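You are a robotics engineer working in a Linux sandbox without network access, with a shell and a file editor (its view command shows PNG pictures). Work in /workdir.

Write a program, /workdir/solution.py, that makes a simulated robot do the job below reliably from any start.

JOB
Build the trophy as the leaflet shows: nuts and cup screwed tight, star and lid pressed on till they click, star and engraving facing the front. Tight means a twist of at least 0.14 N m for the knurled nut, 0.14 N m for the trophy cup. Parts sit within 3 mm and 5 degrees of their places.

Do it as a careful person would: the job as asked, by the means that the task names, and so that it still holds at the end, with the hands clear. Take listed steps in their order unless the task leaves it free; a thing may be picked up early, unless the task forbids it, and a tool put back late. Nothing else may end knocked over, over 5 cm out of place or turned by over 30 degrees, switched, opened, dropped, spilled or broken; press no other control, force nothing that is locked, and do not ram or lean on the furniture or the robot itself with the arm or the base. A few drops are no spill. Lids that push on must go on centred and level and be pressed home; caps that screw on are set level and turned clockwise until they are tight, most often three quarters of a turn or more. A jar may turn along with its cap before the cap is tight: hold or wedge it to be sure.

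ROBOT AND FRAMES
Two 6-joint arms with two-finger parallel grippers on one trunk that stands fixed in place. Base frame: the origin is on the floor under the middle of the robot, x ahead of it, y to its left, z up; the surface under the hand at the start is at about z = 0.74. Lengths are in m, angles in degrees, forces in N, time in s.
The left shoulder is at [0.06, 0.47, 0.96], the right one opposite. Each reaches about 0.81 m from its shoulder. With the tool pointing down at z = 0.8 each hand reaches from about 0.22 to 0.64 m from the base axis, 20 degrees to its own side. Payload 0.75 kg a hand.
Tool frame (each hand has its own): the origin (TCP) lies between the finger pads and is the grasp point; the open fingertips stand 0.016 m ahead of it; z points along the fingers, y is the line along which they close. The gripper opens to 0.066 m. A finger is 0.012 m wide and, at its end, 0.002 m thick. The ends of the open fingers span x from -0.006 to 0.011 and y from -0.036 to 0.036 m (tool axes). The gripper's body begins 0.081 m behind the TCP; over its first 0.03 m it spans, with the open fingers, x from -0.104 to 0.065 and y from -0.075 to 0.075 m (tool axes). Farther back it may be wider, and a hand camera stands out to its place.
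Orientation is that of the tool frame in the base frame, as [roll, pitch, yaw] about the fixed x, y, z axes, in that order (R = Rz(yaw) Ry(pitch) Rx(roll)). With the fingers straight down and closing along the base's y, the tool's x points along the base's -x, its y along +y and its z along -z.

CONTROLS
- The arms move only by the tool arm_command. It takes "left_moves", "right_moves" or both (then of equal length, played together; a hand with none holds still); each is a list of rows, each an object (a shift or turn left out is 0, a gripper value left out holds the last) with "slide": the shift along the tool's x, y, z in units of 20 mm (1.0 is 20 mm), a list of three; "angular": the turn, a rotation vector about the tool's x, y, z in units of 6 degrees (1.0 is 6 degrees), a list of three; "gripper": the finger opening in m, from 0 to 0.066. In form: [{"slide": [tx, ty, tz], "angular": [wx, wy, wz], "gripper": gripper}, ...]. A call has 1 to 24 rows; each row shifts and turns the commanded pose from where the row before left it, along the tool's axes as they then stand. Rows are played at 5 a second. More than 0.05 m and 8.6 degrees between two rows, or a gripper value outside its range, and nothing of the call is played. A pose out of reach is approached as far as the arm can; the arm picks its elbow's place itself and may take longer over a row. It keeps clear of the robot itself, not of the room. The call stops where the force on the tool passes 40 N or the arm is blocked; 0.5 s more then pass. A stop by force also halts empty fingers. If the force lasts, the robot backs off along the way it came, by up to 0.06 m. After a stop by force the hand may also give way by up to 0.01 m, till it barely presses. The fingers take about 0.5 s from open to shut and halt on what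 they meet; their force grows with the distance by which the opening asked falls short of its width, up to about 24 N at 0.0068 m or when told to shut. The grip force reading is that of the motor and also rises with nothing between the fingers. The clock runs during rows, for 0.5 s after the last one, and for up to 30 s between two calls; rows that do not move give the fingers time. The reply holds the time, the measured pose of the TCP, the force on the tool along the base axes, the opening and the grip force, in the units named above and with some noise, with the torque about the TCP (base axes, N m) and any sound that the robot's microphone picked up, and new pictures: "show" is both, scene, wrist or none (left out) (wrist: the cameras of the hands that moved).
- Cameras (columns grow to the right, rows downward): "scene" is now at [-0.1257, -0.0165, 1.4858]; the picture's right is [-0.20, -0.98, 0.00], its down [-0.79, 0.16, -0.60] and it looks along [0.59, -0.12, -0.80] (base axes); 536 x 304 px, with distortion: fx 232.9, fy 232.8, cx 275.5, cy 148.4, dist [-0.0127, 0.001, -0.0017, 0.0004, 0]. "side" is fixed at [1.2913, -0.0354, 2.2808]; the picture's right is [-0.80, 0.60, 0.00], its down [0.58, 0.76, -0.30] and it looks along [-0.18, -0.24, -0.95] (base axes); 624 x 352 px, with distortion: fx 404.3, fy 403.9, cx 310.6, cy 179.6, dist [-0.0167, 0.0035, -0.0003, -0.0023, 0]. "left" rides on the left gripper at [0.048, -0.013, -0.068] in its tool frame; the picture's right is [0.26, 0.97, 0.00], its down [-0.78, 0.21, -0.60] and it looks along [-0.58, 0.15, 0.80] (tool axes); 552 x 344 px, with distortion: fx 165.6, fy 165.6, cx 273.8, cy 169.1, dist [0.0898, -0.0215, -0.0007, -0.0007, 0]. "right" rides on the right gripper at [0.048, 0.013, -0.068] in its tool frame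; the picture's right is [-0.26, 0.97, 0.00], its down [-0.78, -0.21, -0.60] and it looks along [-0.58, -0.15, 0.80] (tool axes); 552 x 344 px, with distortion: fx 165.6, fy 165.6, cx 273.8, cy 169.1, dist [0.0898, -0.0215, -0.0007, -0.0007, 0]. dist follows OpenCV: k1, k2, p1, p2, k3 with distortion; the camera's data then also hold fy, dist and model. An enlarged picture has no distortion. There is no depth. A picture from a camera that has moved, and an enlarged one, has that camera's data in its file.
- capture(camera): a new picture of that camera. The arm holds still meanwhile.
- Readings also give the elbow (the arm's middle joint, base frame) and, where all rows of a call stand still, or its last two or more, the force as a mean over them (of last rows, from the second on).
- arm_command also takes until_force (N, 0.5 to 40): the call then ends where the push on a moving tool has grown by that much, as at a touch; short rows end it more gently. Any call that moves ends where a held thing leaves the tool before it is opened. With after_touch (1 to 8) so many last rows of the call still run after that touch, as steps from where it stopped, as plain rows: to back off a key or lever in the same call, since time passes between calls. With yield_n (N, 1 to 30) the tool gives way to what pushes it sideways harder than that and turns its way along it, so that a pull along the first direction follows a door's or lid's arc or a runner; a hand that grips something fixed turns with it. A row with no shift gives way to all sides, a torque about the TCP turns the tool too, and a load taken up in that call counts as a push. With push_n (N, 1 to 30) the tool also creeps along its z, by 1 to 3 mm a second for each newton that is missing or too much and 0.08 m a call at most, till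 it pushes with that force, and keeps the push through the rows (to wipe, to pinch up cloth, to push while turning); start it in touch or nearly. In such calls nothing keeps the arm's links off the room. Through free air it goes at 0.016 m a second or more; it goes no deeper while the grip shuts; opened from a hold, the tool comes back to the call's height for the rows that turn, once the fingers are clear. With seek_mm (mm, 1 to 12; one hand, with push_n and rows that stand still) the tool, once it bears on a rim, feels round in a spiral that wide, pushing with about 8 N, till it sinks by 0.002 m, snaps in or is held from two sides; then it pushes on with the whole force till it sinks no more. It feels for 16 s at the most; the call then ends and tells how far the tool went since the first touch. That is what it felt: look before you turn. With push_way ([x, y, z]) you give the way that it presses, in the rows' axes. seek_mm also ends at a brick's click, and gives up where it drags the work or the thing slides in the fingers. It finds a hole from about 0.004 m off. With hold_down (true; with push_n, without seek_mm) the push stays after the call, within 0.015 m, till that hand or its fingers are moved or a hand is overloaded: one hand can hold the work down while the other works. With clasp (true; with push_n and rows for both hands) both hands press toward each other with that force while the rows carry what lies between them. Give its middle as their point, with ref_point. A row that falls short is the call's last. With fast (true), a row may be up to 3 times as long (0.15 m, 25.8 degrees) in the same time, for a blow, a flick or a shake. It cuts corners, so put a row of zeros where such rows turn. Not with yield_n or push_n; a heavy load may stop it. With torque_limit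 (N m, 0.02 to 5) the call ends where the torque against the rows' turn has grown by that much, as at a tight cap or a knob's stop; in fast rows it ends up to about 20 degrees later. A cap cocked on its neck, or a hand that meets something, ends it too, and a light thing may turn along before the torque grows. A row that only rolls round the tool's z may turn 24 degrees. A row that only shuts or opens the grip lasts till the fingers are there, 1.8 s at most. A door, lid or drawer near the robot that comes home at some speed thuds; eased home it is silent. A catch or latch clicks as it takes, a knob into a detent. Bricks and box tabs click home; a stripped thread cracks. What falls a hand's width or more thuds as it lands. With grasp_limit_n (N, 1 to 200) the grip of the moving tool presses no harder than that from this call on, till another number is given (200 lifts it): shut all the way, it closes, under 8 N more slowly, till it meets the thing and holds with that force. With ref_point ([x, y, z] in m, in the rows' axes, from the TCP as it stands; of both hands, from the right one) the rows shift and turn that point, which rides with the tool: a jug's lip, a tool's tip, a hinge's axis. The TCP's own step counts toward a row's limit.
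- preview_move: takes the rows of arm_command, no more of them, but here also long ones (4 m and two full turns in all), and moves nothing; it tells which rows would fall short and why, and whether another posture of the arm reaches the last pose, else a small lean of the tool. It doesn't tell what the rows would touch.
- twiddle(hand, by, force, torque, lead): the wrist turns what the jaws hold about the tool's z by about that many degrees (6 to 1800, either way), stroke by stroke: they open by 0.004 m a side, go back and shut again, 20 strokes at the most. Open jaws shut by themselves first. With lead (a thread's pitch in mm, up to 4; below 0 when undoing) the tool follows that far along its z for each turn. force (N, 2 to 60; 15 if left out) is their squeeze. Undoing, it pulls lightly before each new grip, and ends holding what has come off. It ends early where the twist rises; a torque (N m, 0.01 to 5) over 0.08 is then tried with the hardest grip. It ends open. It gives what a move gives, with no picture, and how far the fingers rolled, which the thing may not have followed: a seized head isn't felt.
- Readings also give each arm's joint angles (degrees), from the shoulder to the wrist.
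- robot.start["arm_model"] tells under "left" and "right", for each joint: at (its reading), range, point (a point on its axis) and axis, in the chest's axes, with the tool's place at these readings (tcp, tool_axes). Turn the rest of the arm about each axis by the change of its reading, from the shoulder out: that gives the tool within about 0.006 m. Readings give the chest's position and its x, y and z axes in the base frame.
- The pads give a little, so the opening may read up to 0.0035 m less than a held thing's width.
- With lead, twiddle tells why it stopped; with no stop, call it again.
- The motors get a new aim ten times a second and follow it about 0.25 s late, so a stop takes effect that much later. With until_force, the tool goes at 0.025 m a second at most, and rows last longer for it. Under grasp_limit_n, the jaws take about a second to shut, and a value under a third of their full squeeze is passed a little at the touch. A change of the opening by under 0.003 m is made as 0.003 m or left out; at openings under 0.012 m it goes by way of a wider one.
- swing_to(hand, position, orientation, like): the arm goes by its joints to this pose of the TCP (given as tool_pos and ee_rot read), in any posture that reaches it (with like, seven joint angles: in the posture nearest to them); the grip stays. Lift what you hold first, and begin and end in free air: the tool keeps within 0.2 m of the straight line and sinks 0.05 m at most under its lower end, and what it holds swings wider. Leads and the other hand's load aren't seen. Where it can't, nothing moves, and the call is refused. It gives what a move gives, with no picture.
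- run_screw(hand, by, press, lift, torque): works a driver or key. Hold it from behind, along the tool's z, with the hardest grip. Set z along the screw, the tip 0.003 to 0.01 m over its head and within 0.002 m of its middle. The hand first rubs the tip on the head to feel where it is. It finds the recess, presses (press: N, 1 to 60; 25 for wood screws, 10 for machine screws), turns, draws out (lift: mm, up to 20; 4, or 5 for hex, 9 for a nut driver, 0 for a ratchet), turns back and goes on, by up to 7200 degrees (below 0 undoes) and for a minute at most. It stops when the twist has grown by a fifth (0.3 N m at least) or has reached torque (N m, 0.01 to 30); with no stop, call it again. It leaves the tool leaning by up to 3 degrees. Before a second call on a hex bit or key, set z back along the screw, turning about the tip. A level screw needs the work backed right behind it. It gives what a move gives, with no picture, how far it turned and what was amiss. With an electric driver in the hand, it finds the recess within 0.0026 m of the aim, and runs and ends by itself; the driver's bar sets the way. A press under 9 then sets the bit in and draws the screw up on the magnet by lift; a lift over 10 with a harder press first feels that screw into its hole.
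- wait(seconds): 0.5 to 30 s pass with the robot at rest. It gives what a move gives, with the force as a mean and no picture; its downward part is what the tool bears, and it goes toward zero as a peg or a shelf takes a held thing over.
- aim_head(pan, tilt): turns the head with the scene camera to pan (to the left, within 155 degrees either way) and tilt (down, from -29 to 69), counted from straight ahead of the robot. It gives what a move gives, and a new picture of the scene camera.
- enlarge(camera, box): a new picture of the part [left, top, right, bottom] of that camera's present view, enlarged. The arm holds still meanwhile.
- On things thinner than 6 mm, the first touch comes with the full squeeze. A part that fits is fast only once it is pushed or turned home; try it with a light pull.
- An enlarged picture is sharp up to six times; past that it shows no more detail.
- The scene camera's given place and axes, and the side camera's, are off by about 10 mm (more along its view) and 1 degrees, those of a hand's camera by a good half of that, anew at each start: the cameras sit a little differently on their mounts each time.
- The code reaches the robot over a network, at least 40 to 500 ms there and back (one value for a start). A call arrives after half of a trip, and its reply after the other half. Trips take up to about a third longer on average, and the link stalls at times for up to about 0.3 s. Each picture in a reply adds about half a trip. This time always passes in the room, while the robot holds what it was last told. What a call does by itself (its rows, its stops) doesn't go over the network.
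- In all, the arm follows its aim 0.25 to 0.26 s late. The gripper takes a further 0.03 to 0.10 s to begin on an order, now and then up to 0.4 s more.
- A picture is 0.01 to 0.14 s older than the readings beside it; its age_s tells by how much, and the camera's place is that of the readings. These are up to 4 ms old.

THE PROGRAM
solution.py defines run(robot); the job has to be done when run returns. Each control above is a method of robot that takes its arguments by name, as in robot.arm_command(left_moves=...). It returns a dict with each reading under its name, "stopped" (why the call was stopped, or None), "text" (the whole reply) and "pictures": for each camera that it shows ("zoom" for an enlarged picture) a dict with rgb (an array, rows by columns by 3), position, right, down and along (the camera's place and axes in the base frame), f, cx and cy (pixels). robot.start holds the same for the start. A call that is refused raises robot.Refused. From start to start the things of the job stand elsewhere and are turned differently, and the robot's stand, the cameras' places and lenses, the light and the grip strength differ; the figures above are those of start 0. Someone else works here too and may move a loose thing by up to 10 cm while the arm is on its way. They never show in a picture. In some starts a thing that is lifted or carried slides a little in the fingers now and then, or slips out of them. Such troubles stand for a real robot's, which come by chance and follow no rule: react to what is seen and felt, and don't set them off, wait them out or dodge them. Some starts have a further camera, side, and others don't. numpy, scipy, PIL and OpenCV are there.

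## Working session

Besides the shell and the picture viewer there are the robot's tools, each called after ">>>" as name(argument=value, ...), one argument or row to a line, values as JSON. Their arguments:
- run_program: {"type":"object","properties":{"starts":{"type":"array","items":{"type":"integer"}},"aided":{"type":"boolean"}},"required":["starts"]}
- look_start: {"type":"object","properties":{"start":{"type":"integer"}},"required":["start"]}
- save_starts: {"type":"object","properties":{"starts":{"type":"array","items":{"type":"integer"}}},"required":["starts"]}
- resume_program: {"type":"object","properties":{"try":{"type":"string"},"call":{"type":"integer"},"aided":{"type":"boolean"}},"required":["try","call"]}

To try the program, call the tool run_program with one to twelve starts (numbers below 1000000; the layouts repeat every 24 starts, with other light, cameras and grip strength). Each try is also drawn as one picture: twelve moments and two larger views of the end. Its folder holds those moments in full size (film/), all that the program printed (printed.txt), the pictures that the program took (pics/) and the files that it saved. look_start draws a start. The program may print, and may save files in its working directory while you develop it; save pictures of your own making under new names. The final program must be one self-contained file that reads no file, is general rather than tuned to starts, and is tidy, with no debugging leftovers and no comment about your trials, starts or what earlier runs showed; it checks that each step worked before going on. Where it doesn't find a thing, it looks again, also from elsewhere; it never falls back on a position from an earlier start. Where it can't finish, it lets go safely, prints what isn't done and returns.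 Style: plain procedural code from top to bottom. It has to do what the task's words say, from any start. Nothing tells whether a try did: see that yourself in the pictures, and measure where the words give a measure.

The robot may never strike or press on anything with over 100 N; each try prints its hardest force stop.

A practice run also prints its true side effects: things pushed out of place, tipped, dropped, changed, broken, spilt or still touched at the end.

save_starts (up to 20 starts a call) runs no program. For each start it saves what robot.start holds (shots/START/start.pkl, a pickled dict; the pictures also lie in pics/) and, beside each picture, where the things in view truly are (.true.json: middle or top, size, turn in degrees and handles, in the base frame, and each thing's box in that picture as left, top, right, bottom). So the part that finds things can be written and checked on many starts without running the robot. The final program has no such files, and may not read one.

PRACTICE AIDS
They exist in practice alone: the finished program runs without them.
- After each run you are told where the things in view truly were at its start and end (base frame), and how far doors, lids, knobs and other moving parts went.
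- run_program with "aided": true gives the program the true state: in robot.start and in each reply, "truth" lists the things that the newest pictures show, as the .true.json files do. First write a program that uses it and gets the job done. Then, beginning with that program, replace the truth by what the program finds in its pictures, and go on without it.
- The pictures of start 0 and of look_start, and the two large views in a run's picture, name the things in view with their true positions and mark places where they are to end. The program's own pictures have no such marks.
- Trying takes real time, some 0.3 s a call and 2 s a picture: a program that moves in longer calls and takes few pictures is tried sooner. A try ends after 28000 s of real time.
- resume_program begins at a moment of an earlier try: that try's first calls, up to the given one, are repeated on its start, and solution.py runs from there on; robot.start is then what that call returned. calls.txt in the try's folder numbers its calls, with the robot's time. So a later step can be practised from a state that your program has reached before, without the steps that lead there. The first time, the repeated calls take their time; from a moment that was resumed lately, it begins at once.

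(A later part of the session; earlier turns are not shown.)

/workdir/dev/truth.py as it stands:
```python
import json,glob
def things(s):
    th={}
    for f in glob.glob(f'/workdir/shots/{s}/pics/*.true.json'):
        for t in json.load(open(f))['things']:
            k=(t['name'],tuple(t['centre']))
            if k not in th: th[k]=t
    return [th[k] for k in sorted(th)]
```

```bash
cd /workdir; cat src/k_job.py dev/wrap.py dev/xlib.py dev/x8.py dev/ed.py dev/t_plan.py
```

```text
# ---------------------------------------------------------------- the job
# The leaflet's steps: part, what it goes on, its places there (mm), how far above them it enters (mm), its finish.

STEPS = [('star', 'base', [(14, 0, 30)], 8, 'press'),
         ('foot', 'base', [(14, -56, 30), (14, 56, 30)], 107.5, 'rest'),
         ('tall column', 'base', [(14, -56, 42), (14, 56, 42)], 95.5, 'rest'),
         ('plate', 'base', [(-39, 0, 30)], 8, 'rest'),
         ('deck', 'base', [(14, 0, 112)], 25.5, 'rest'),
         ('nut', 'base', [(14, -56, 126), (14, 56, 126)], 11.5, 'screw'),
         ('riser', 'deck', [(0, 0, 14)], 64, 'rest'),
         ('short column', 'deck', [(0, 0, 28)], 50, 'rest'),
         ('collar', 'deck', [(0, 0, 60)], 18, 'rest'),
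         ('cup', 'deck', [(0, 0, 68)], 10, 'screw'),
         ('lid', 'cup', [(0, 0, 60.3)], 5.7, 'press')]


def new_job(robot):
    names = ['base'] + [name for name, _, places, _, _ in STEPS for _ in places]
    parts = [{'name': name, 'state': 'lost', 'T': None} for name in names]
    goals = [{'name': name, 'support': parts[names.index(support)], 'offset': pose(np.array(place) * MM),
              'entry': entry * MM, 'finish': finish, 'part': None, 'done': False}
             for name, support, places, entry, finish in STEPS for place in places]
    return {'robot': robot, 'arms': [new_arm(robot.start, hand) for hand in SIDE], 'parts': parts, 'base': parts[0],
            'goals': goals, 'fixtures': [], 'clicks': 0}


def take_in(job, view, parts):
    """Looks for these parts in the view and notes where they are."""
    known = [body for body in bodies_of(job) if all(body[1] is not part['T'] for part in parts)]
    waiting = list(parts)
    for found in find_parts(view, [part['name'] for part in parts], known):
        alike = [part for part in waiting if part['name'] == found['name']]
        part = min(alike, key=lambda p: 1 if p['state'] == 'lost' else np.linalg.norm((p['T'] - found['T'])[:3, 3]))
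        part['T'], part['state'] = found['T'], 'loose'
        waiting = [other for other in waiting if other is not part]


def survey(job):
    """Looks over the table with the head camera and notes where the loose parts are."""
    view = survey_view(job) if all(park(job, arm) for arm in job['arms']) else None
    if view is None:
        return None
    if job['base']['state'] == 'lost':
        leaflet = find_leaflet(view)
        job['fixtures'] = [(leaflet, np.eye(4))] if leaflet else []
    take_in(job, view, [part for part in job['parts'] if part['state'] in ('loose', 'lost')])
    return view


def leaning(position, heading, lean):
    return pose(position, spin(2, heading * DEG) @ spin(1, -lean * DEG) @ np.diag([-1, 1, -1]))


def calibrate(job, arm):
    """Measures the hand camera's mount and the errors of the arm's readings; gives the views of the base."""
    base, side, views = job['base'], SIDE[arm['hand']], []
    for k, (x, y, z, heading, lean) in enumerate(((-0.14, 0.15, 0.21, -35, 15), (-0.09, 0.17, 0.17, -70, 30),
                                                  (-0.17, 0.10, 0.16, -10, 25))):
        if go_to(job, arm, leaning(base['T'][:3, 3] + [x, side * y, z], side * heading, lean)):
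            if 'measured' not in arm and measure_mount(job, arm):
                arm['measured'] = True
            set_grip(job, arm, OPEN)
            if not views:
                look(job, arm, [corners_of(base, 0.15)], [body for body in bodies_of(job) if body[1] is not None][1:])
            views += [view for view in look(job, arm, [corners_of(base, 0.06)], []) if view['sure']]
    return views if 'measured' in arm else []


def prepare(job):
    for arm in job['arms']:
        reset_aim(job, arm)
    view = survey(job)
    if view is None or job['base']['state'] == 'lost':
        return False
    views = []
    for arm in job['arms']:
        arm['stand'] = view['stand']
        views.append(calibrate(job, arm))
    if not all(views):
        return False
    base = job['base']
    base['T'] = pose(base['T'][:3, 3] * [1, 1, 0], least_turn(base['T'][:3, 2], UP) @ base['T'][:3, :3])
    base['T'] = fit_solid(views[0] + views[1], SOLIDS['base'], base['T'],
                          spread([2 * MM, 2 * MM, 0.1 * MM], [0.02 * DEG, 0.02 * DEG, DEG]), bodies_of(job, base))['T']
    base['state'] = 'placed'
    return True


# ---- dev wrapper (not part of the final program)
import pickle, time, os, sys, traceback
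np.set_printoptions(precision=2, suppress=True, linewidth=200)
DEV={'n':0,'t0':time.time(),'clock':0,'k':0,'job':None,'log':[],'truth':None,'draw':True}
def d6(A,B):
    d=difference(A,B); return np.r_[d[:3]*1000,d[3:]/DEG].round(1)
def say(*a): print('%4d %5.0f %5.0f'%(DEV['n'],DEV['clock'],time.time()-DEV['t0']),*a,flush=True)
class Spy:
    def __init__(s,robot): s.robot=robot; s.start=robot.start; s.Refused=robot.Refused
    def __getattr__(s,name):
        f=getattr(s.robot,name)
        def call(**kw):
            r=f(**kw); DEV['n']+=1; DEV['clock']=r.get('clock',DEV['clock'])
            if r.get('truth'): DEV['truth']=r['truth']
            DEV['log'].append((DEV['n'],name,kw,{k:v for k,v in r.items() if k not in('pictures','truth')}))
            extra=[l for l in r['text'].split('\n') if l.strip() and not l.startswith(('left_','right_','clock','chest','head pan','left joints allow','right joints allow'))]
            if extra and name not in('enlarge','capture','aim_head'): say('TEXT',' | '.join(extra)[:400])
            if r.get('stopped'): say('STOPPED',r['stopped'])
            for k in r:
                if 'sound' in k or 'heard' in k: say('SOUND',k,r[k])
            return r
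        return call
def strip(job): return {k:v for k,v in job.items() if k!='robot'}
class _P(pickle.Pickler):
    def persistent_id(s,o):
        for k,v in SOLIDS.items():
            if o is v: return k
class _U(pickle.Unpickler):
    def persistent_load(s,k): return SOLIDS[k]
def dump(obj,name):
    with open(name,'wb') as f: _P(f).dump(obj)
def load(name): return _U(open(name,'rb')).load()
def save(job,tag,extra=None):
    dump((strip(job),extra,DEV['n']),'state_%04d_%s.pkl'%(DEV['n'],tag.replace(' ','_')))
def resume(robot,path):
    job,extra,DEV['n']=load(path); job['robot']=Spy(robot); return job,extra
def overlay(views,items,tag):
    ims=[]
    for v in views:
        im=v['rgb'].copy()
        for rows_of,col in items:
            rows,T=rows_of(v)
            for u in (project(v,apply(T,rows[:,:3])) if len(rows) else []): cv2.circle(im,tuple(int(x) for x in u.clip(-999,9999)*16),9,col,-1,cv2.LINE_AA,4)
        cv2.putText(im,'%d %s'%(DEV['n'],tag),(4,14),0,.45,(255,255,255),3,cv2.LINE_AA); cv2.putText(im,'%d %s'%(DEV['n'],tag),(4,14),0,.45,(0,0,0),1,cv2.LINE_AA); ims.append(im)
    for im in ims:
        DEV['k']+=1; cv2.imwrite('o_%04d_%03d.jpg'%(DEV['n'],DEV['k']),im[:,:,::-1],[1,88])
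def light(views): return [{k:(cv2.imencode('.png',x)[1] if k=='rgb' else x) for k,x in v.items() if k not in('colour','red','lines','screens')} for v in views]
_register=register
def register(views,bodies,steady,cov,pivot,tries):
    t=time.time(); f=_register(views,bodies,steady,cov,pivot,tries)
    say('   reg sh%.2f n%d su%.0f'%(f['share'],f['count'],f['surprise']),'corr',d6(f['correction']@pose(pivot),pose(pivot)),'sd',(np.sqrt(np.diag(f['covariance']))[:3]*1000).round(2),'tries',tries,'t%.1f'%(time.time()-t))
    DEV['reg']=(bodies,steady)
    if not DEV.get('infit') or f['share']<.45: overlay([corrected(v,f['correction']) for v in views],[(lambda v:(landmarks(v,bodies,steady),np.eye(4)),(0,255,255))],'reg %.2f'%f['share'])
    return f
_fit_solid=fit_solid
def fit_solid(views,solid,T,cov,others=(),tries=0,guess=None):
    t=time.time(); f=_fit_solid(views,solid,T,cov,others,tries,guess)
    if sys._getframe(1).f_code.co_name!='best_guess':
        name=[k for k,v in SOLIDS.items() if v is solid][0]; who=sys._getframe(1).f_code.co_name; M=pose(solid['middle'])
        say('   fit',who,name,'sh%.2f n%d su%.0f'%(f['share'],f['count'],f['surprise']),'moved',d6(f['T']@M,T@M),'at',(f['T'][:3,3]*1000).round(1),'tilt %.1f'%(tilt_of(f['T'])/DEG),'t%.1f'%(time.time()-t))
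        items=[(lambda v:(visible_edges(v,solid,f['T'],others),f['T']),(0,255,0))]
        if 'reg' in DEV: items.insert(0,(lambda v:(landmarks(v,DEV['reg'][0]+[(solid,f['T'])]*(who=='measure_held'),DEV['reg'][1]),np.eye(4)),(0,255,255)))
        if not tries or f['share']<.5: overlay(views,items,'%s %s %.2f'%(who,name,f['share']))
    return f
_look=look
def look(job,arm,framings,steady=None):
    DEV['infit']=steady is None; pre=pickle.dumps(None); views=_look(job,arm,framings,steady); DEV['infit']=False
    dump((strip(job),arm['hand'],light(views),DEV['truth']),'look_%04d.pkl'%DEV['n']); return views
def traced(name,show=lambda a,r:''):
    f=globals()[name]
    def g(*a,**k):
        n=DEV['n']; t=time.time(); r=f(*a,**k); say(' ',name,'calls',DEV['n']-n,'t%.0f'%(time.time()-t),show(a,r)); return r
    globals()[name]=g
def describe(arm,tool):
    z=tool[:3,2]; q=joints_for(arm,tool)/DEG
    return 'az%d ln%d%s'%(np.degrees(np.arctan2(z[1],z[0])),np.degrees(np.arccos(-z[2])),' UP' if tool[2,0]>0.05 else '')+' q'+str(q.round().astype(int).tolist()).replace(' ','')
traced('settle',lambda a,r:'%s left %s'%(r,d6(tool_now(a[1])@pose(a[3]),a[2]@pose(a[3]))))
traced('glide',lambda a,r:'left %s'%d6(tool_now(a[1]),a[2]))
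traced('travel',lambda a,r:'%s %s left %s'%(a[1]['hand'],r,d6(tool_now(a[1]),tool_at(a[1],a[2]))))
traced('bear_down',lambda a,r:'F%d at %s w %s'%(a[3],(-miss_at(a[1],a[2],a[1]['held']['spot'])*np.r_[1e3,1e3,1e3,1/DEG,1/DEG,1/DEG]).round(1),a[1]['wrench']))
traced('enter',lambda a,r:'%s at %s'%(r,(-miss_at(a[1],a[2],a[1]['held']['spot'])*np.r_[1e3,1e3,1e3,1/DEG,1/DEG,1/DEG]).round(1)))
traced('steer',lambda a,r:'at %s w %s'%((-miss_at(a[1],a[2],a[3])*np.r_[1e3,1e3,1e3,1/DEG,1/DEG,1/DEG]).round(1),a[1]['wrench']))
traced('look_at_trophy',lambda a,r:'base %s yaw %.1f'%(a[0]['base']['T'][:3,3]*1000,np.degrees(np.arctan2(a[0]['base']['T'][1,0],a[0]['base']['T'][0,0]))))
traced('quick_stroke',lambda a,r:'%s %s'%(r,(-miss_at(a[1],a[2],PAD)*np.r_[1e3,1e3,1e3,1/DEG,1/DEG,1/DEG]).round(1)))
traced('twist',lambda a,r:'%s w %s'%(r,a[1]['wrench']))
traced('lower',lambda a,r:'at %s'%((-miss_at(a[1],a[2],a[1]['held']['spot'])*np.r_[1e3,1e3,1e3,1/DEG,1/DEG,1/DEG]).round(1)))
traced('set_grip',lambda a,r:'%.1f -> %.1f'%(a[2]*1000,r*1000))
traced('measure_mount',lambda a,r:'%s %s'%(r,d6(a[1]['mount'],a[1]['given_mount'])))
traced('survey',lambda a,r:' '.join(p['name'] for p in a[0]['parts'] if p['state']=='lost'))
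traced('plan_move',lambda a,m:'NONE' if m is None else '== %s %s %.1f h%d %s -> %s %s'%(m['part']['name'],m['arm']['hand'],m['cost'],apply(m['grip'],PAD)[2]*1000,describe(m['arm'],m['part']['T']@m['grip']),describe(m['arm'],m['rest']@m['turn']@m['grip']),'' if m['goal'] else 'RELAY'))
def guarded(body):
    def run(robot):
        try: body(robot)
        except Exception: traceback.print_exc(file=sys.stdout)
        finally: pickle.dump(DEV['log'],open('calls.pkl','wb')); say('end')
    return run
def true_of(name):
    return [(t['centre'],t['yaw'],t['tilt']) for t in (DEV['truth'] or []) if name.split()[-1] in t['name'] and name.split()[0] in t['name']]
def bring(job,name):
    for n in range(5):
        goals=[g for g in job['goals'] if g['name']==name and not g['done']]
        m=plan_move(job,[p for p in job['parts'] if p['name']==name and p['state']=='loose'],goals)
        if not pick(job,m): say('pick failed'); survey(job); continue
        say('in hand',d6(m['part']['in hand'],inverse(m['grip'])))
        if m['goal']: return m
        set_down(job,m['arm'],m['rest']@m['turn'])
def do(job,name):
    m=bring(job,name); arm,goal=m['arm'],m['goal']; save(job,name+'_lifted',m)
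    seat=thread_on(job,arm,goal,m['turn']); save(job,name+'_entered',(m,seat))
    if seat is None: raise Exception('not entered')
    if goal['finish']=='screw': return m,seat
    (press if goal['finish']=='press' else lower)(job,arm,seat)
    let_go(job,arm,goal_pose(goal)@m['turn'],'placed')
    v=look(job,arm,[corners_of(m['part'],.03)])
    f=fit_solid(v,SOLIDS[name],m['part']['T'],spread(1.5*MM,1.5*DEG),bodies_of(job,m['part']))
    say('TRUE',true_of(name),'base',true_of('base'))
    goal['done']=True; save(job,name)
def screw_test(job,m,seat,nmax=40):
    arm,goal,part=m['arm'],m['goal'],m['part']; name=part['name']
    def tr(): say('TRUE',[t for t in true_of(name) if t[0][2]>.85],true_of('base'))
    def peek(): snapshot(job,arm,corners_of(part,.02)); tr()
    def height():
        v=look_at_trophy(job,arm,corners_of(part,.02)); T=fit_solid(v,SOLIDS[name],part['T'],spread(1.5*MM,.3*DEG),bodies_of(job,part))['T']
        h=(T-goal_pose(goal))[2,3]; part['T']=shifted(goal_pose(goal),h*UP); tr(); return h
    for F in (3,4): bear_down(job,arm,seat,F)
    twist(job,arm,goal_pose(goal)[:3,3],50*DEG,3)
    let_go(job,arm,shifted(goal_pose(goal),((tool_now(arm)@part['in hand'])-goal_pose(goal))[2,3]*UP),'placed'); height()
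    s=plan_stroke(job,part); arm=s['arm']; say(arm['hand'],describe(arm,part['T']@s['grip']),s['angle']/DEG,s['cost'])
    go_to(job,arm,backed(part['T']@s['grip']),wider(s['width'])); h=height(); go_in(job,arm,part['T']@s['grip']); n=0
    while h>.5*MM and n<nmax:
        for k in range(1 if n<3 else int(np.clip(h/MM*2*np.pi/s['angle']-1,1,5))): quick_stroke(job,arm,part['T']@s['grip'],part['T'][:3,3],s['angle'],s['width']); n+=1
        h0,h=h,height()
        if n>5 and h<1.5*MM and h0-h<.05*MM: break
    save(job,name+'_down',(m,s))
    for n in range(5):
        tool=part['T']@s['grip']; settle(job,arm,tool,PAD,tolerance(1.2,1.3,2),3); set_grip(job,arm,s['width']-5.5*MM); t0=tool_now(arm)
        ok=twist(job,arm,part['T'][:3,3],s['angle']-25*DEG,1,torque_limit=.15); say('turned',d6(tool_now(arm),t0)); peek()
        if not ok: break
        set_grip(job,arm,wider(s['width'])); glide(job,arm,tool)
    set_grip(job,arm,0)
    for k in range(6):
        twist(job,arm,part['T'][:3,3],4*DEG,1); say('turned',d6(tool_now(arm),t0)); peek()
    follow(job,arm,[arm['q']],free=False); set_grip(job,arm,wider(s['width'])); glide(job,arm,backed(tool_now(arm))); height(); goal['done']=True; save(job,name)
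@guarded
def run(robot):
    job,(m,seat)=resume(robot,'/workdir/runs/022_start9/state_0229_nut_entered.pkl')
    screw_test(job,m,seat)
    for name in ('riser','short column','collar'): do(job,name)
    m,seat=do(job,'cup'); screw_test(job,m,seat)
    do(job,'lid')
def sub(f,a,b):
    f='/workdir/'+f; s=open(f).read(); assert s.count(a)==1,(f,a,s.count(a)); open(f,'w').write(s.replace(a,b))
def put(f,name,text):
    """replace top-level function `name` by text"""
    import re
    f='/workdir/'+f; s=open(f).read(); a=s.index('def %s('%name); m=re.search(r'\n\n\n(?=\S)|\n\n\n$',s[a:]); b=a+m.end() if m else len(s)
    open(f,'w').write(s[:a]+(text.strip('\n')+'\n\n\n' if text else '')+s[b:])
def add(f,text):
    f='/workdir/'+f; s=open(f).read().rstrip('\n'); open(f,'w').write(s+'\n\n\n'+text.strip('\n')+'\n\n\n')
from dv import *
from truth import things
class Fake: pass
def true_pose(t,m):
    n=NAMES[t['name']]
    R=spin(2,(t['yaw']+90)*DEG)@spin(1,t['tilt']*DEG)
    return n,R
def fake_job(s):
    stand,leaf,found,start=pickle.load(open(f'/tmp/found{s}.pkl','rb'))
    r=Fake(); r.start=pickle.load(open(f'shots/{s}/start.pkl','rb')); job=new_job(r); job['fixtures']=[(leaf,np.eye(4))]
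    pl=[x for x in things(s) if 'plate' in x['name']][0]['centre']
    for a in job['arms']: a['stand']=pose(-np.array([pl[0]+.11,pl[1]-.3,.752]))
    for f in found:
        p=[p for p in job['parts'] if p['name']==f['name'] and p['state']=='lost'][0]; p['T']=f['T']; p['state']='loose'
    job['base']['state']='placed'; job['base']['T']=pose([-.145,0,0]); return job
def describe(arm,tool):
    z=tool[:3,2]; q=joints_for(arm,tool)/DEG
    return 'az%d ln%d%s'%(np.degrees(np.arctan2(z[1],z[0])),np.degrees(np.arccos(-z[2])),' UP' if tool[2,0]>0.05 else '')+' q'+str(q.round().astype(int).tolist()).replace(' ','')
def plan_all(job,verbose=True):
    out=[]
    for name,*_ in STEPS:
        for n in range(8):
            goals=[g for g in job['goals'] if g['name']==name and not g['done']]
            if not goals: break
            t=time.time(); m=plan_move(job,[p for p in job['parts'] if p['name']==name and p['state']=='loose'],goals); t=time.time()-t
            if m is None: print('  NO PLAN',name); out.append('NO '+name); break
            arm,part=m['arm'],m['part']; a=part['T']@m['grip']; T=m['rest']@m['turn']; b=T@m['grip']; msg=''
            t2=time.time()
            for other in job['arms']:
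                if other is not arm: other['q']=solve_joints(other,pose([0.28,0.52*SIDE[other['hand']],1.05],np.diag([-1,1,-1])))[0]
            c=route(job,arm,joints_for(arm,backed(a)),wider(m['width'])); msg+=' r%s'%(c and len(c))
            arm['q']=joints_for(arm,shifted(a,LIFT*UP)); arm['held']=part; part['state']='held'; part['in hand']=inverse(m['grip'])
            c=route(job,arm,joints_for(arm,shifted(b,UP*(m['goal']['entry']+.012 if m['goal'] else LIFT))),m['width']); msg+=' r%s'%(c and len(c))
            arm['q']=joints_for(arm,backed(b)); arm['held']=None
            if verbose: print(' ',name,arm['hand'][0],'%.1f'%m['cost'],'t%.1f+%.1f'%(t,time.time()-t2),'h%d'%(apply(m['grip'],PAD)[2]*1000),describe(arm,a),'->',describe(arm,b),'' if m['goal'] else 'RELAY %s t%d'%((T[:2,3]*1000).round(),tilt_of(T)/DEG),msg)
            out.append('%s%s%.1f%s'%(name[:4],arm['hand'][0].upper() if m['goal'] else '~',m['cost'],' NOROUTE' if 'None' in msg else ''))
            part['T']=m['rest']; part['state']='placed' if m['goal'] else 'loose'
            if m['goal']: m['goal']['done']=True
        for g in job['goals']:
            if g['name']==name and not g['done']:
                p=[p for p in job['parts'] if p['name']==name and p['state']=='loose'][0]; p['T']=goal_pose(g); p['state']='placed'; g['done']=True
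    return out
if __name__=='__main__':
    for s in [int(a) for a in sys.argv[1:]]:
        t=time.time(); print(s,' '.join(plan_all(fake_job(s),len(sys.argv)<4)),'%.0fs'%(time.time()-t))
```

```bash
cd /workdir; grep -n -E "az[-0-9]+ ln" runs/026_start9/printed.txt | cut -c1-170; grep -n -E "STOPPED|SOUND" runs/026_start9/printed.txt | cut -c1-200; ls runs/026_start9 | grep state; cat dev/looks.py dev/dv.py dev/x4.py | cut -c1-220; python3 - <<'E'
import sys; sys.path.insert(0,'dev')
from truth import things
for t in things(9): print({k:v for k,v in t.items() if k!='box'})
E
```

```text
12: 236   447    59 right az89 ln49 q[29,61,33,49,66,-73] 90.0 5.766885413367035
133: 307   650   916   plan_move calls 0 t1 == riser right 3.8 h7 az-33 ln45 q[35,42,100,-68,46,125] -> az49 ln44 q[42,54,45,9,37,-11] 
170: 330   691  1006   plan_move calls 0 t3 == short column right 2.8 h18 az65 ln49 q[-5,35,116,84,47,-142] -> az39 ln50 q[45,50,52,-8,31,12] 
203: 350   731  1067   plan_move calls 0 t2 == collar right 2.8 h7 az-23 ln50 q[18,46,93,-90,32,121] -> az39 ln50 q[45,48,50,-7,33,11] 
264: 393   795  1209   plan_move calls 0 t1 == cup right 3.6 h54 az45 ln55 q[19,58,60,68,25,-80] -> az69 ln54 q[36,51,38,38,49,-47] 
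298: 412   829  1281 left az0 ln50 q[-51,47,41,41,62,-64] 80.0 6.142285283141339
464: 522  1110  2058   plan_move calls 0 t1 == lid right 3.0 h28 az2 ln64 q[25,54,82,-128,29,143] -> az69 ln65 q[35,45,47,53,41,-59] 
104: 288   634   853 STOPPED stopped in row 9 (right hand): the torque grew by the amount asked; the commanded pose is now the measured one
340: 438   894  1426 STOPPED stopped in row 5 (left hand): the held thing left the tool; the commanded pose is now the measured one
505: 548  1159  2158 STOPPED stopped in row 2 (right hand): the force on the tool passed its limit at 40 N (the readings are from after the stop); the commanded pose is now the measured one
state_0284_nut_down.pkl
state_0307_nut.pkl
state_0313_riser_lifted.pkl
state_0323_riser_entered.pkl
state_0330_riser.pkl
state_0337_short_column_lifted.pkl
state_0344_short_column_entered.pkl
state_0350_short_column.pkl
state_0356_collar_lifted.pkl
state_0382_collar_entered.pkl
state_0393_collar.pkl
state_0399_cup_lifted.pkl
state_0405_cup_entered.pkl
state_0480_cup_down.pkl
state_0522_cup.pkl
state_0532_lid_lifted.pkl
state_0541_lid_entered.pkl
state_0553_lid.pkl
from dv import *
import pickle
class _U(pickle.Unpickler):
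    def persistent_load(s,k): return SOLIDS[k]
def load(name): return _U(open(name,'rb')).load()
def load_look(f):
    job,hand,views,truth=load(f); arm=[a for a in job['arms'] if a['hand']==hand][0]; out=[]
    for v in views:
        rgb=cv2.imdecode(v['rgb'],1); R=v['T'][:3,:3]
        w=make_view({'rgb':rgb,'f':v['f'],'cx':v['centre'][0],'cy':v['centre'][1],'right':R[:,0],'down':R[:,1],'along':R[:,2],'position':v['T'][:3,3]})
        w['screens']=fingers_at(v['T']@inverse(arm['mount']),arm['width']); w['sure']=v['sure']; out.append(w)
    return job,arm,out,truth
import sys, json, glob, pickle, time, os
sys.path.insert(0,'/workdir/dev')
for _f in sorted(glob.glob('/workdir/src/*.py')): exec(compile(open(_f).read(),_f,'exec'))
np.set_printoptions(precision=2, suppress=True, linewidth=170)
def loadpic(f):
    d=json.load(open(f.replace('.png','.json')))
    d={k:(np.array(v) if isinstance(v,list) else v) for k,v in d.items()}
    d['rgb']=cv2.imread(f)[:,:,::-1].copy(); return d
def draw(view,items,scale=2,text=None):
    im=cv2.resize(view['rgb'],None,fx=scale,fy=scale,interpolation=cv2.INTER_CUBIC)
    for rows,T,col in items:
        if len(rows)==0: continue
        for u in project(view,apply(T,rows[:,:3])):
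            cv2.circle(im,tuple(int(x) for x in ((u+.5)*scale-.5)*16),16 if scale>1.2 else 10,col,-1,cv2.LINE_AA,4)
    if text: cv2.putText(im,text,(4,16),0,.5,(0,255,0),1,cv2.LINE_AA)
    return im
def sheet(ims,cols=2,out='/tmp/m.png'):
    h=max(i.shape[0] for i in ims); w=max(i.shape[1] for i in ims); r=-(-len(ims)//cols)
    M=np.zeros((h*r,w*cols,3),'u1')
    for k,i in enumerate(ims): M[k//cols*h:k//cols*h+i.shape[0],k%cols*w:k%cols*w+i.shape[1]]=i
    cv2.imwrite(out,M[:,:,::-1])
def d6(A,B):
    d=difference(A,B); return np.r_[d[:3]*1000,d[3:]/DEG]
NAMES={'wide column foot':'foot','tall column':'tall column','upper deck':'deck','small riser':'riser','short column':'short column','flat collar':'collar','engraved plate':'plate','knurled nut':'nut','star ornament':'st
def tool_of(r,h): return pose(r[h+'_tool_pos'],Rotation.from_euler('xyz',r[h+'_ee_rot'],degrees=True).as_matrix())
def true_of(name):
    return [(t['centre'],t['yaw'],t['tilt']) for t in (DEV['truth'] or []) if name.split()[-1] in t['name'] and name.split()[0] in t['name']]
def bring(job,name):
    for n in range(5):
        goals=[g for g in job['goals'] if g['name']==name and not g['done']]
        m=plan_move(job,[p for p in job['parts'] if p['name']==name and p['state']=='loose'],goals)
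        if not pick(job,m): say('pick failed'); survey(job); continue
        say('in hand',d6(m['part']['in hand'],inverse(m['grip'])))
        if m['goal']: return m
        set_down(job,m['arm'],m['rest']@m['turn'])
def do(job,name):
    m=bring(job,name); arm,goal=m['arm'],m['goal']; save(job,name+'_lifted',m)
    seat=thread_on(job,arm,goal,m['turn']); save(job,name+'_entered',(m,seat))
    if seat is None: raise Exception('not entered')
    if goal['finish']=='screw': return m,seat
    (press if goal['finish']=='press' else lower)(job,arm,seat)
    let_go(job,arm,goal_pose(goal)@m['turn'],'placed')
    v=look(job,arm,[corners_of(m['part'],.03)])
    f=fit_solid(v,SOLIDS[name],m['part']['T'],spread(1.5*MM,1.5*DEG),bodies_of(job,m['part']))
    say('TRUE',true_of(name),'base',true_of('base'))
    goal['done']=True; save(job,name)
@guarded
def run(robot):
    job=new_job(Spy(robot)); prepare(job); save(job,'prepared')
    for name in ('star','foot','foot','tall column','tall column','plate','deck','nut'): do(job,name)
{'name': 'engraved plate', 'centre': [0.595, 0.335, 0.768], 'size': [0.08, 0.004, 0.032], 'yaw': -90.0, 'tilt': 0, 'foot_top_z': [0.752, 0.784]}
{'name': 'flat collar', 'centre': [0.634, -0.39, 0.756], 'size': [0.038, 0.036, 0.008], 'yaw': -2.0, 'tilt': 0, 'foot_top_z': [0.752, 0.76]}
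{'name': 'knurled nut', 'centre': [0.5, -0.215, 0.758], 'size': [0.024, 0.023, 0.013], 'yaw': -90.0, 'tilt': 0, 'foot_top_z': [0.752, 0.765]}
{'name': 'knurled nut', 'centre': [0.5, 0.285, 0.758], 'size': [0.024, 0.023, 0.013], 'yaw': -90.0, 'tilt': 0, 'foot_top_z': [0.752, 0.765]}
{'name': 'short column', 'centre': [0.486, -0.357, 0.768], 'size': [0.026, 0.025, 0.032], 'yaw': -89.0, 'tilt': 0, 'foot_top_z': [0.752, 0.784]}
{'name': 'small riser', 'centre': [0.529, -0.302, 0.759], 'size': [0.036, 0.034, 0.014], 'yaw': -159.0, 'tilt': 0, 'foot_top_z': [0.752, 0.766]}
{'name': 'star ornament', 'centre': [0.415, 0.067, 0.755], 'size': [0.04, 0.025, 0.061], 'yaw': -93.0, 'tilt': 112, 'foot_top_z': [0.732, 0.779]}
{'name': 'tall column', 'centre': [0.447, 0.266, 0.787], 'size': [0.034, 0.032, 0.07], 'yaw': -65.0, 'tilt': 0, 'foot_top_z': [0.752, 0.822]}
{'name': 'tall column', 'centre': [0.653, 0.164, 0.787], 'size': [0.034, 0.032, 0.07], 'yaw': 117.0, 'tilt': 0, 'foot_top_z': [0.752, 0.822]}
{'name': 'trophy base', 'centre': [0.56, 0.035, 0.821], 'size': [0.17, 0.11, 0.137], 'yaw': -90.0, 'tilt': 0, 'foot_top_z': [0.752, 0.889]}
{'name': 'trophy cup', 'centre': [0.695, -0.165, 0.785], 'size': [0.054, 0.054, 0.066], 'yaw': -90.0, 'tilt': 0, 'foot_top_z': [0.752, 0.818]}
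{'name': 'trophy lid', 'centre': [0.685, -0.252, 0.771], 'size': [0.056, 0.055, 0.039], 'yaw': 147.0, 'tilt': 0, 'foot_top_z': [0.752, 0.791]}
{'name': 'upper deck', 'centre': [0.69, 0.325, 0.799], 'size': [0.156, 0.052, 0.078], 'yaw': -90.0, 'tilt': 0, 'foot_top_z': [0.76, 0.838]}
{'name': 'wide column foot', 'centre': [0.448, -0.038, 0.758], 'size': [0.046, 0.044, 0.012], 'yaw': -70.0, 'tilt': 0, 'foot_top_z': [0.752, 0.764]}
{'name': 'wide column foot', 'centre': [0.554, -0.15, 0.758], 'size': [0.046, 0.044, 0.012], 'yaw': -167.0, 'tilt': 0, 'foot_top_z': [0.752, 0.764]}
```

```bash
cd /workdir; grep -n "TRUE" runs/022_start9/printed.txt | cut -c1-220; awk '/== plate/,/== deck/' runs/022_start9/printed.txt | cut -c1-190
```

```text
78:  69   126   228 TRUE [([0.574, 0.035, 0.813], 86.0, 0)] base [([0.56, 0.035, 0.821], -90.0, 0)]
114:  91   166   306 TRUE [([0.573, 0.092, 0.788], -98.0, 0), ([0.554, -0.15, 0.758], -167.0, 0)] base [([0.56, 0.035, 0.821], -90.0, 0)]
153: 118   220   409 TRUE [([0.573, 0.091, 0.788], -98.0, 0), ([0.573, -0.021, 0.788], -105.0, 0)] base [([0.56, 0.035, 0.821], -90.0, 0)]
189: 141   279   528 TRUE [([0.574, 0.091, 0.829], -140.0, 0), ([0.653, 0.164, 0.787], 117.0, 0)] base [([0.56, 0.035, 0.821], -90.0, 0)]
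224: 162   319   617 TRUE [([0.574, 0.091, 0.829], -140.0, 0), ([0.575, -0.021, 0.829], 144.0, 0)] base [([0.56, 0.035, 0.821], -90.0, 0)]
267: 192   366   711 TRUE [([0.519, 0.036, 0.798], -90.0, 0)] base [([0.56, 0.035, 0.821], -90.0, 0)]
303: 214   404   788 TRUE [([0.573, 0.034, 0.903], -90.0, 0)] base [([0.56, 0.035, 0.821], -90.0, 0)]
 162   319   617   plan_move calls 0 t1 == plate left 3.8 h22 az-91 ln25 q[-6,50,68,-30,62,95] -> az-89 ln24 q[-38,61,40,-23,64,55] 
 164   327   626   travel calls 2 t8 left True left [-2.  -0.9  0.7 -0.1 -0.1 -0.3]
 165   327   627    reg sh0.87 n42 su4 corr [-0.7  0.8  0.8  0.1  0.1 -0. ] sd [0.12 0.12 0.13] tries 100 t0.1
 165   327   627    fit locate plate sh0.92 n153 su8 moved [ 5.5  1.  -2.1 -0.6 -0.8  1.2] at [-108.8  298.6   -2.3] tilt 1.4 t0.1
 165   327   627    fit locate plate sh0.83 n152 su0 moved [-0.5  1.  -0.  -0.  -0.   0.5] at [-109.5  299.9   -0. ] tilt 0.0 t0.0
 166   330   629   travel calls 1 t2 left True left [-0.6 -0.9 -0.1 -0.1 -0.1 -0. ]
 167   330   630    reg sh0.98 n34 su0 corr [0.1 0.1 0.1 0.  0.  0. ] sd [0.11 0.12 0.12] tries 100 t0.0
 167   330   630    fit locate plate sh0.95 n150 su2 moved [ 0.2 -0.5 -1.7 -0.7 -0.2 -0.3] at [-109.3  299.3   -1.7] tilt 0.7 t0.0
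 167   330   630    fit locate plate sh0.90 n150 su0 moved [-0.2  0.5 -0.  -0.  -0.   0.2] at [-109.6  299.9   -0. ] tilt 0.0 t0.0
 168   332   633   glide calls 1 t2 left [ 0.7 -0.3  1.3 -0.2 -0.2  0. ]
 168   332   633   settle calls 0 t0 True left [ 0.7 -0.3  1.3 -0.2 -0.2  0. ]
 169   335   634   glide calls 1 t2 left [-0.1  1.5 -1.  -0.1  0.1  0. ]
 170   336   636   steer calls 1 t1 at [-0.3 -0.3  0.  -0.6  0.2  0.1] w [-17.1    0.8    2.1    0.17  -0.32   0.11]
 170   336   636   settle calls 1 t1 True left [-0.3 -0.3  0.  -0.6  0.2  0.1]
 171   337   638   set_grip calls 1 t2 0.0 -> 2.9
 172   339   643   glide calls 1 t5 left [-0.9 -0.3 -0.9 -0.1  0.1  0. ]
 172   339   643 in hand [ 0.4  0.1 -0.4 -0.1  0.6  0.2]
 174   346   652   travel calls 2 t9 left True left [-0.8 -2.7  3.5 -0.1 -0.4 -0.2]
 176   346   656    reg sh0.75 n504 su4 corr [ 1.1  0.1  0.3  0.1  0.  -0.1] sd [0.05 0.11 0.09] tries 100 t0.1
 176   346   656    fit measure_held plate sh0.97 n110 su7 moved [ 0.1 -1.  -2.2 -3.3  0.4  0.1] at [-182.6   -3.4   50.5] tilt 3.3 t0.0
 176   346   656    fit measure_held plate sh0.97 n110 su1 moved [ 0.4 -1.3 -3.3 -3.   0.7  0.3] at [-182.3   -3.6   49.4] tilt 2.9 t0.1
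 176   346   656    fit measure_held plate sh0.93 n110 su1 moved [-0.1 -0.6 -1.5 -2.6  0.1  0.3] at [-182.7   -2.8   51.2] tilt 2.5 t0.0
 177   348   658   steer calls 1 t2 at [ 1.1  0.4  1.6 -1.1 -0.7  0.4] w [ 3.6  -2.6   4.1   0.09  0.34 -0.17]
 178   349   660   steer calls 1 t2 at [ 0.1  1.3 -0.3 -0.3 -0.8  0.5] w [ 7.1  -4.5   2.8  -0.17 -0.02  0.03]
 179   350   661   steer calls 1 t2 at [-1.3  0.6 -1.3 -0.5 -0.7 -0. ] w [ 1.8  -2.2   2.2   0.12  0.   -0.03]
 180   352   664   steer calls 1 t2 at [-1.4  0.6 -1.6 -0.6 -0.5  0.2] w [-8.    4.1   2.6   0.17 -0.01 -0.09]
 180   352   664   settle calls 4 t8 False left [-1.4  0.6 -1.6 -0.6 -0.5  0.2]
 181   353   668   steer calls 1 t5 at [-0.9 -0.7  1.2 -0.8 -0.6  0.4] w [-17.5   13.6    4.9    0.21  -0.16   0.1 ]
 182   354   673   steer calls 1 t5 at [-0.9 -1.1  3.5 -0.8 -0.4  0.4] w [-25.5   19.1    8.    -0.08  -0.11   0.1 ]
 183   355   677   steer calls 1 t4 at [-1.8 -0.4 -1.8 -0.3 -0.3  0.3] w [-1.9   0.9   5.3   0.33  0.36 -0.1 ]
 183   355   677   enter calls 7 t22 True at [-1.8 -0.4  0.7 -0.3 -0.3  0.3]
 184   356   683   steer calls 1 t5 at [-1.8 -0.4 -1.7 -0.5  0.1  0.2] w [-25.6   18.6    2.6    0.09  -0.26   0.11]
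 185   357   687   steer calls 1 t4 at [-1.7 -0.4 -1.4 -0.4 -0.   0.1] w [ 9.9  -9.2  -5.7  -0.09  0.12  0.02]
 186   359   691   steer calls 1 t4 at [-1.5 -0.5 -1.4 -0.5 -0.1  0. ] w [ 1.5  -2.3  -3.9  -0.04 -0.13  0.1 ]
 187   360   695   steer calls 1 t4 at [-1.5 -0.6 -1.1 -0.5 -0.1  0. ] w [ 2.5  -3.1  -3.3   0.1   0.02  0.04]
 187   360   695   settle calls 4 t18 False left [-1.5 -0.6 -1.1 -0.5 -0.1  0. ]
 188   361   699   steer calls 1 t4 at [-1.6 -0.4  0.4 -0.3  0.1 -0. ] w [-25.2   19.8    6.2   -0.34  -0.14   0.13]
 188   361   699   lower calls 5 t22 at [-1.6 -0.4  0.4 -0.3  0.1 -0. ]
 190   363   707   set_grip calls 1 t3 16.9 -> 16.8
 191   366   709   glide calls 1 t3 left [-0.7 -0.5 -3.4  0.2  0.4 -0.1]
 192   366   711    reg sh0.68 n250 su2 corr [ 0.2 -0.1 -0.3  0.   0.1 -0.1] sd [0.08 0.16 0.13] tries 100 t0.0
 192   366   711    fit do plate sh0.92 n118 su1 moved [-1.   0.2  0.  -0.2  1.3 -0.2] at [-184.9    0.4   29.8] tilt 1.3 t0.0
 192   366   711 TRUE [([0.519, 0.036, 0.798], -90.0, 0)] base [([0.56, 0.035, 0.821], -90.0, 0)]
 192   366   714   plan_move calls 0 t3 == deck left 2.5 h38 az-32 ln34 q[-8,49,68,-26,32,38] -> az-32 ln34 q[-42,46,53,6,46,-16] 
```

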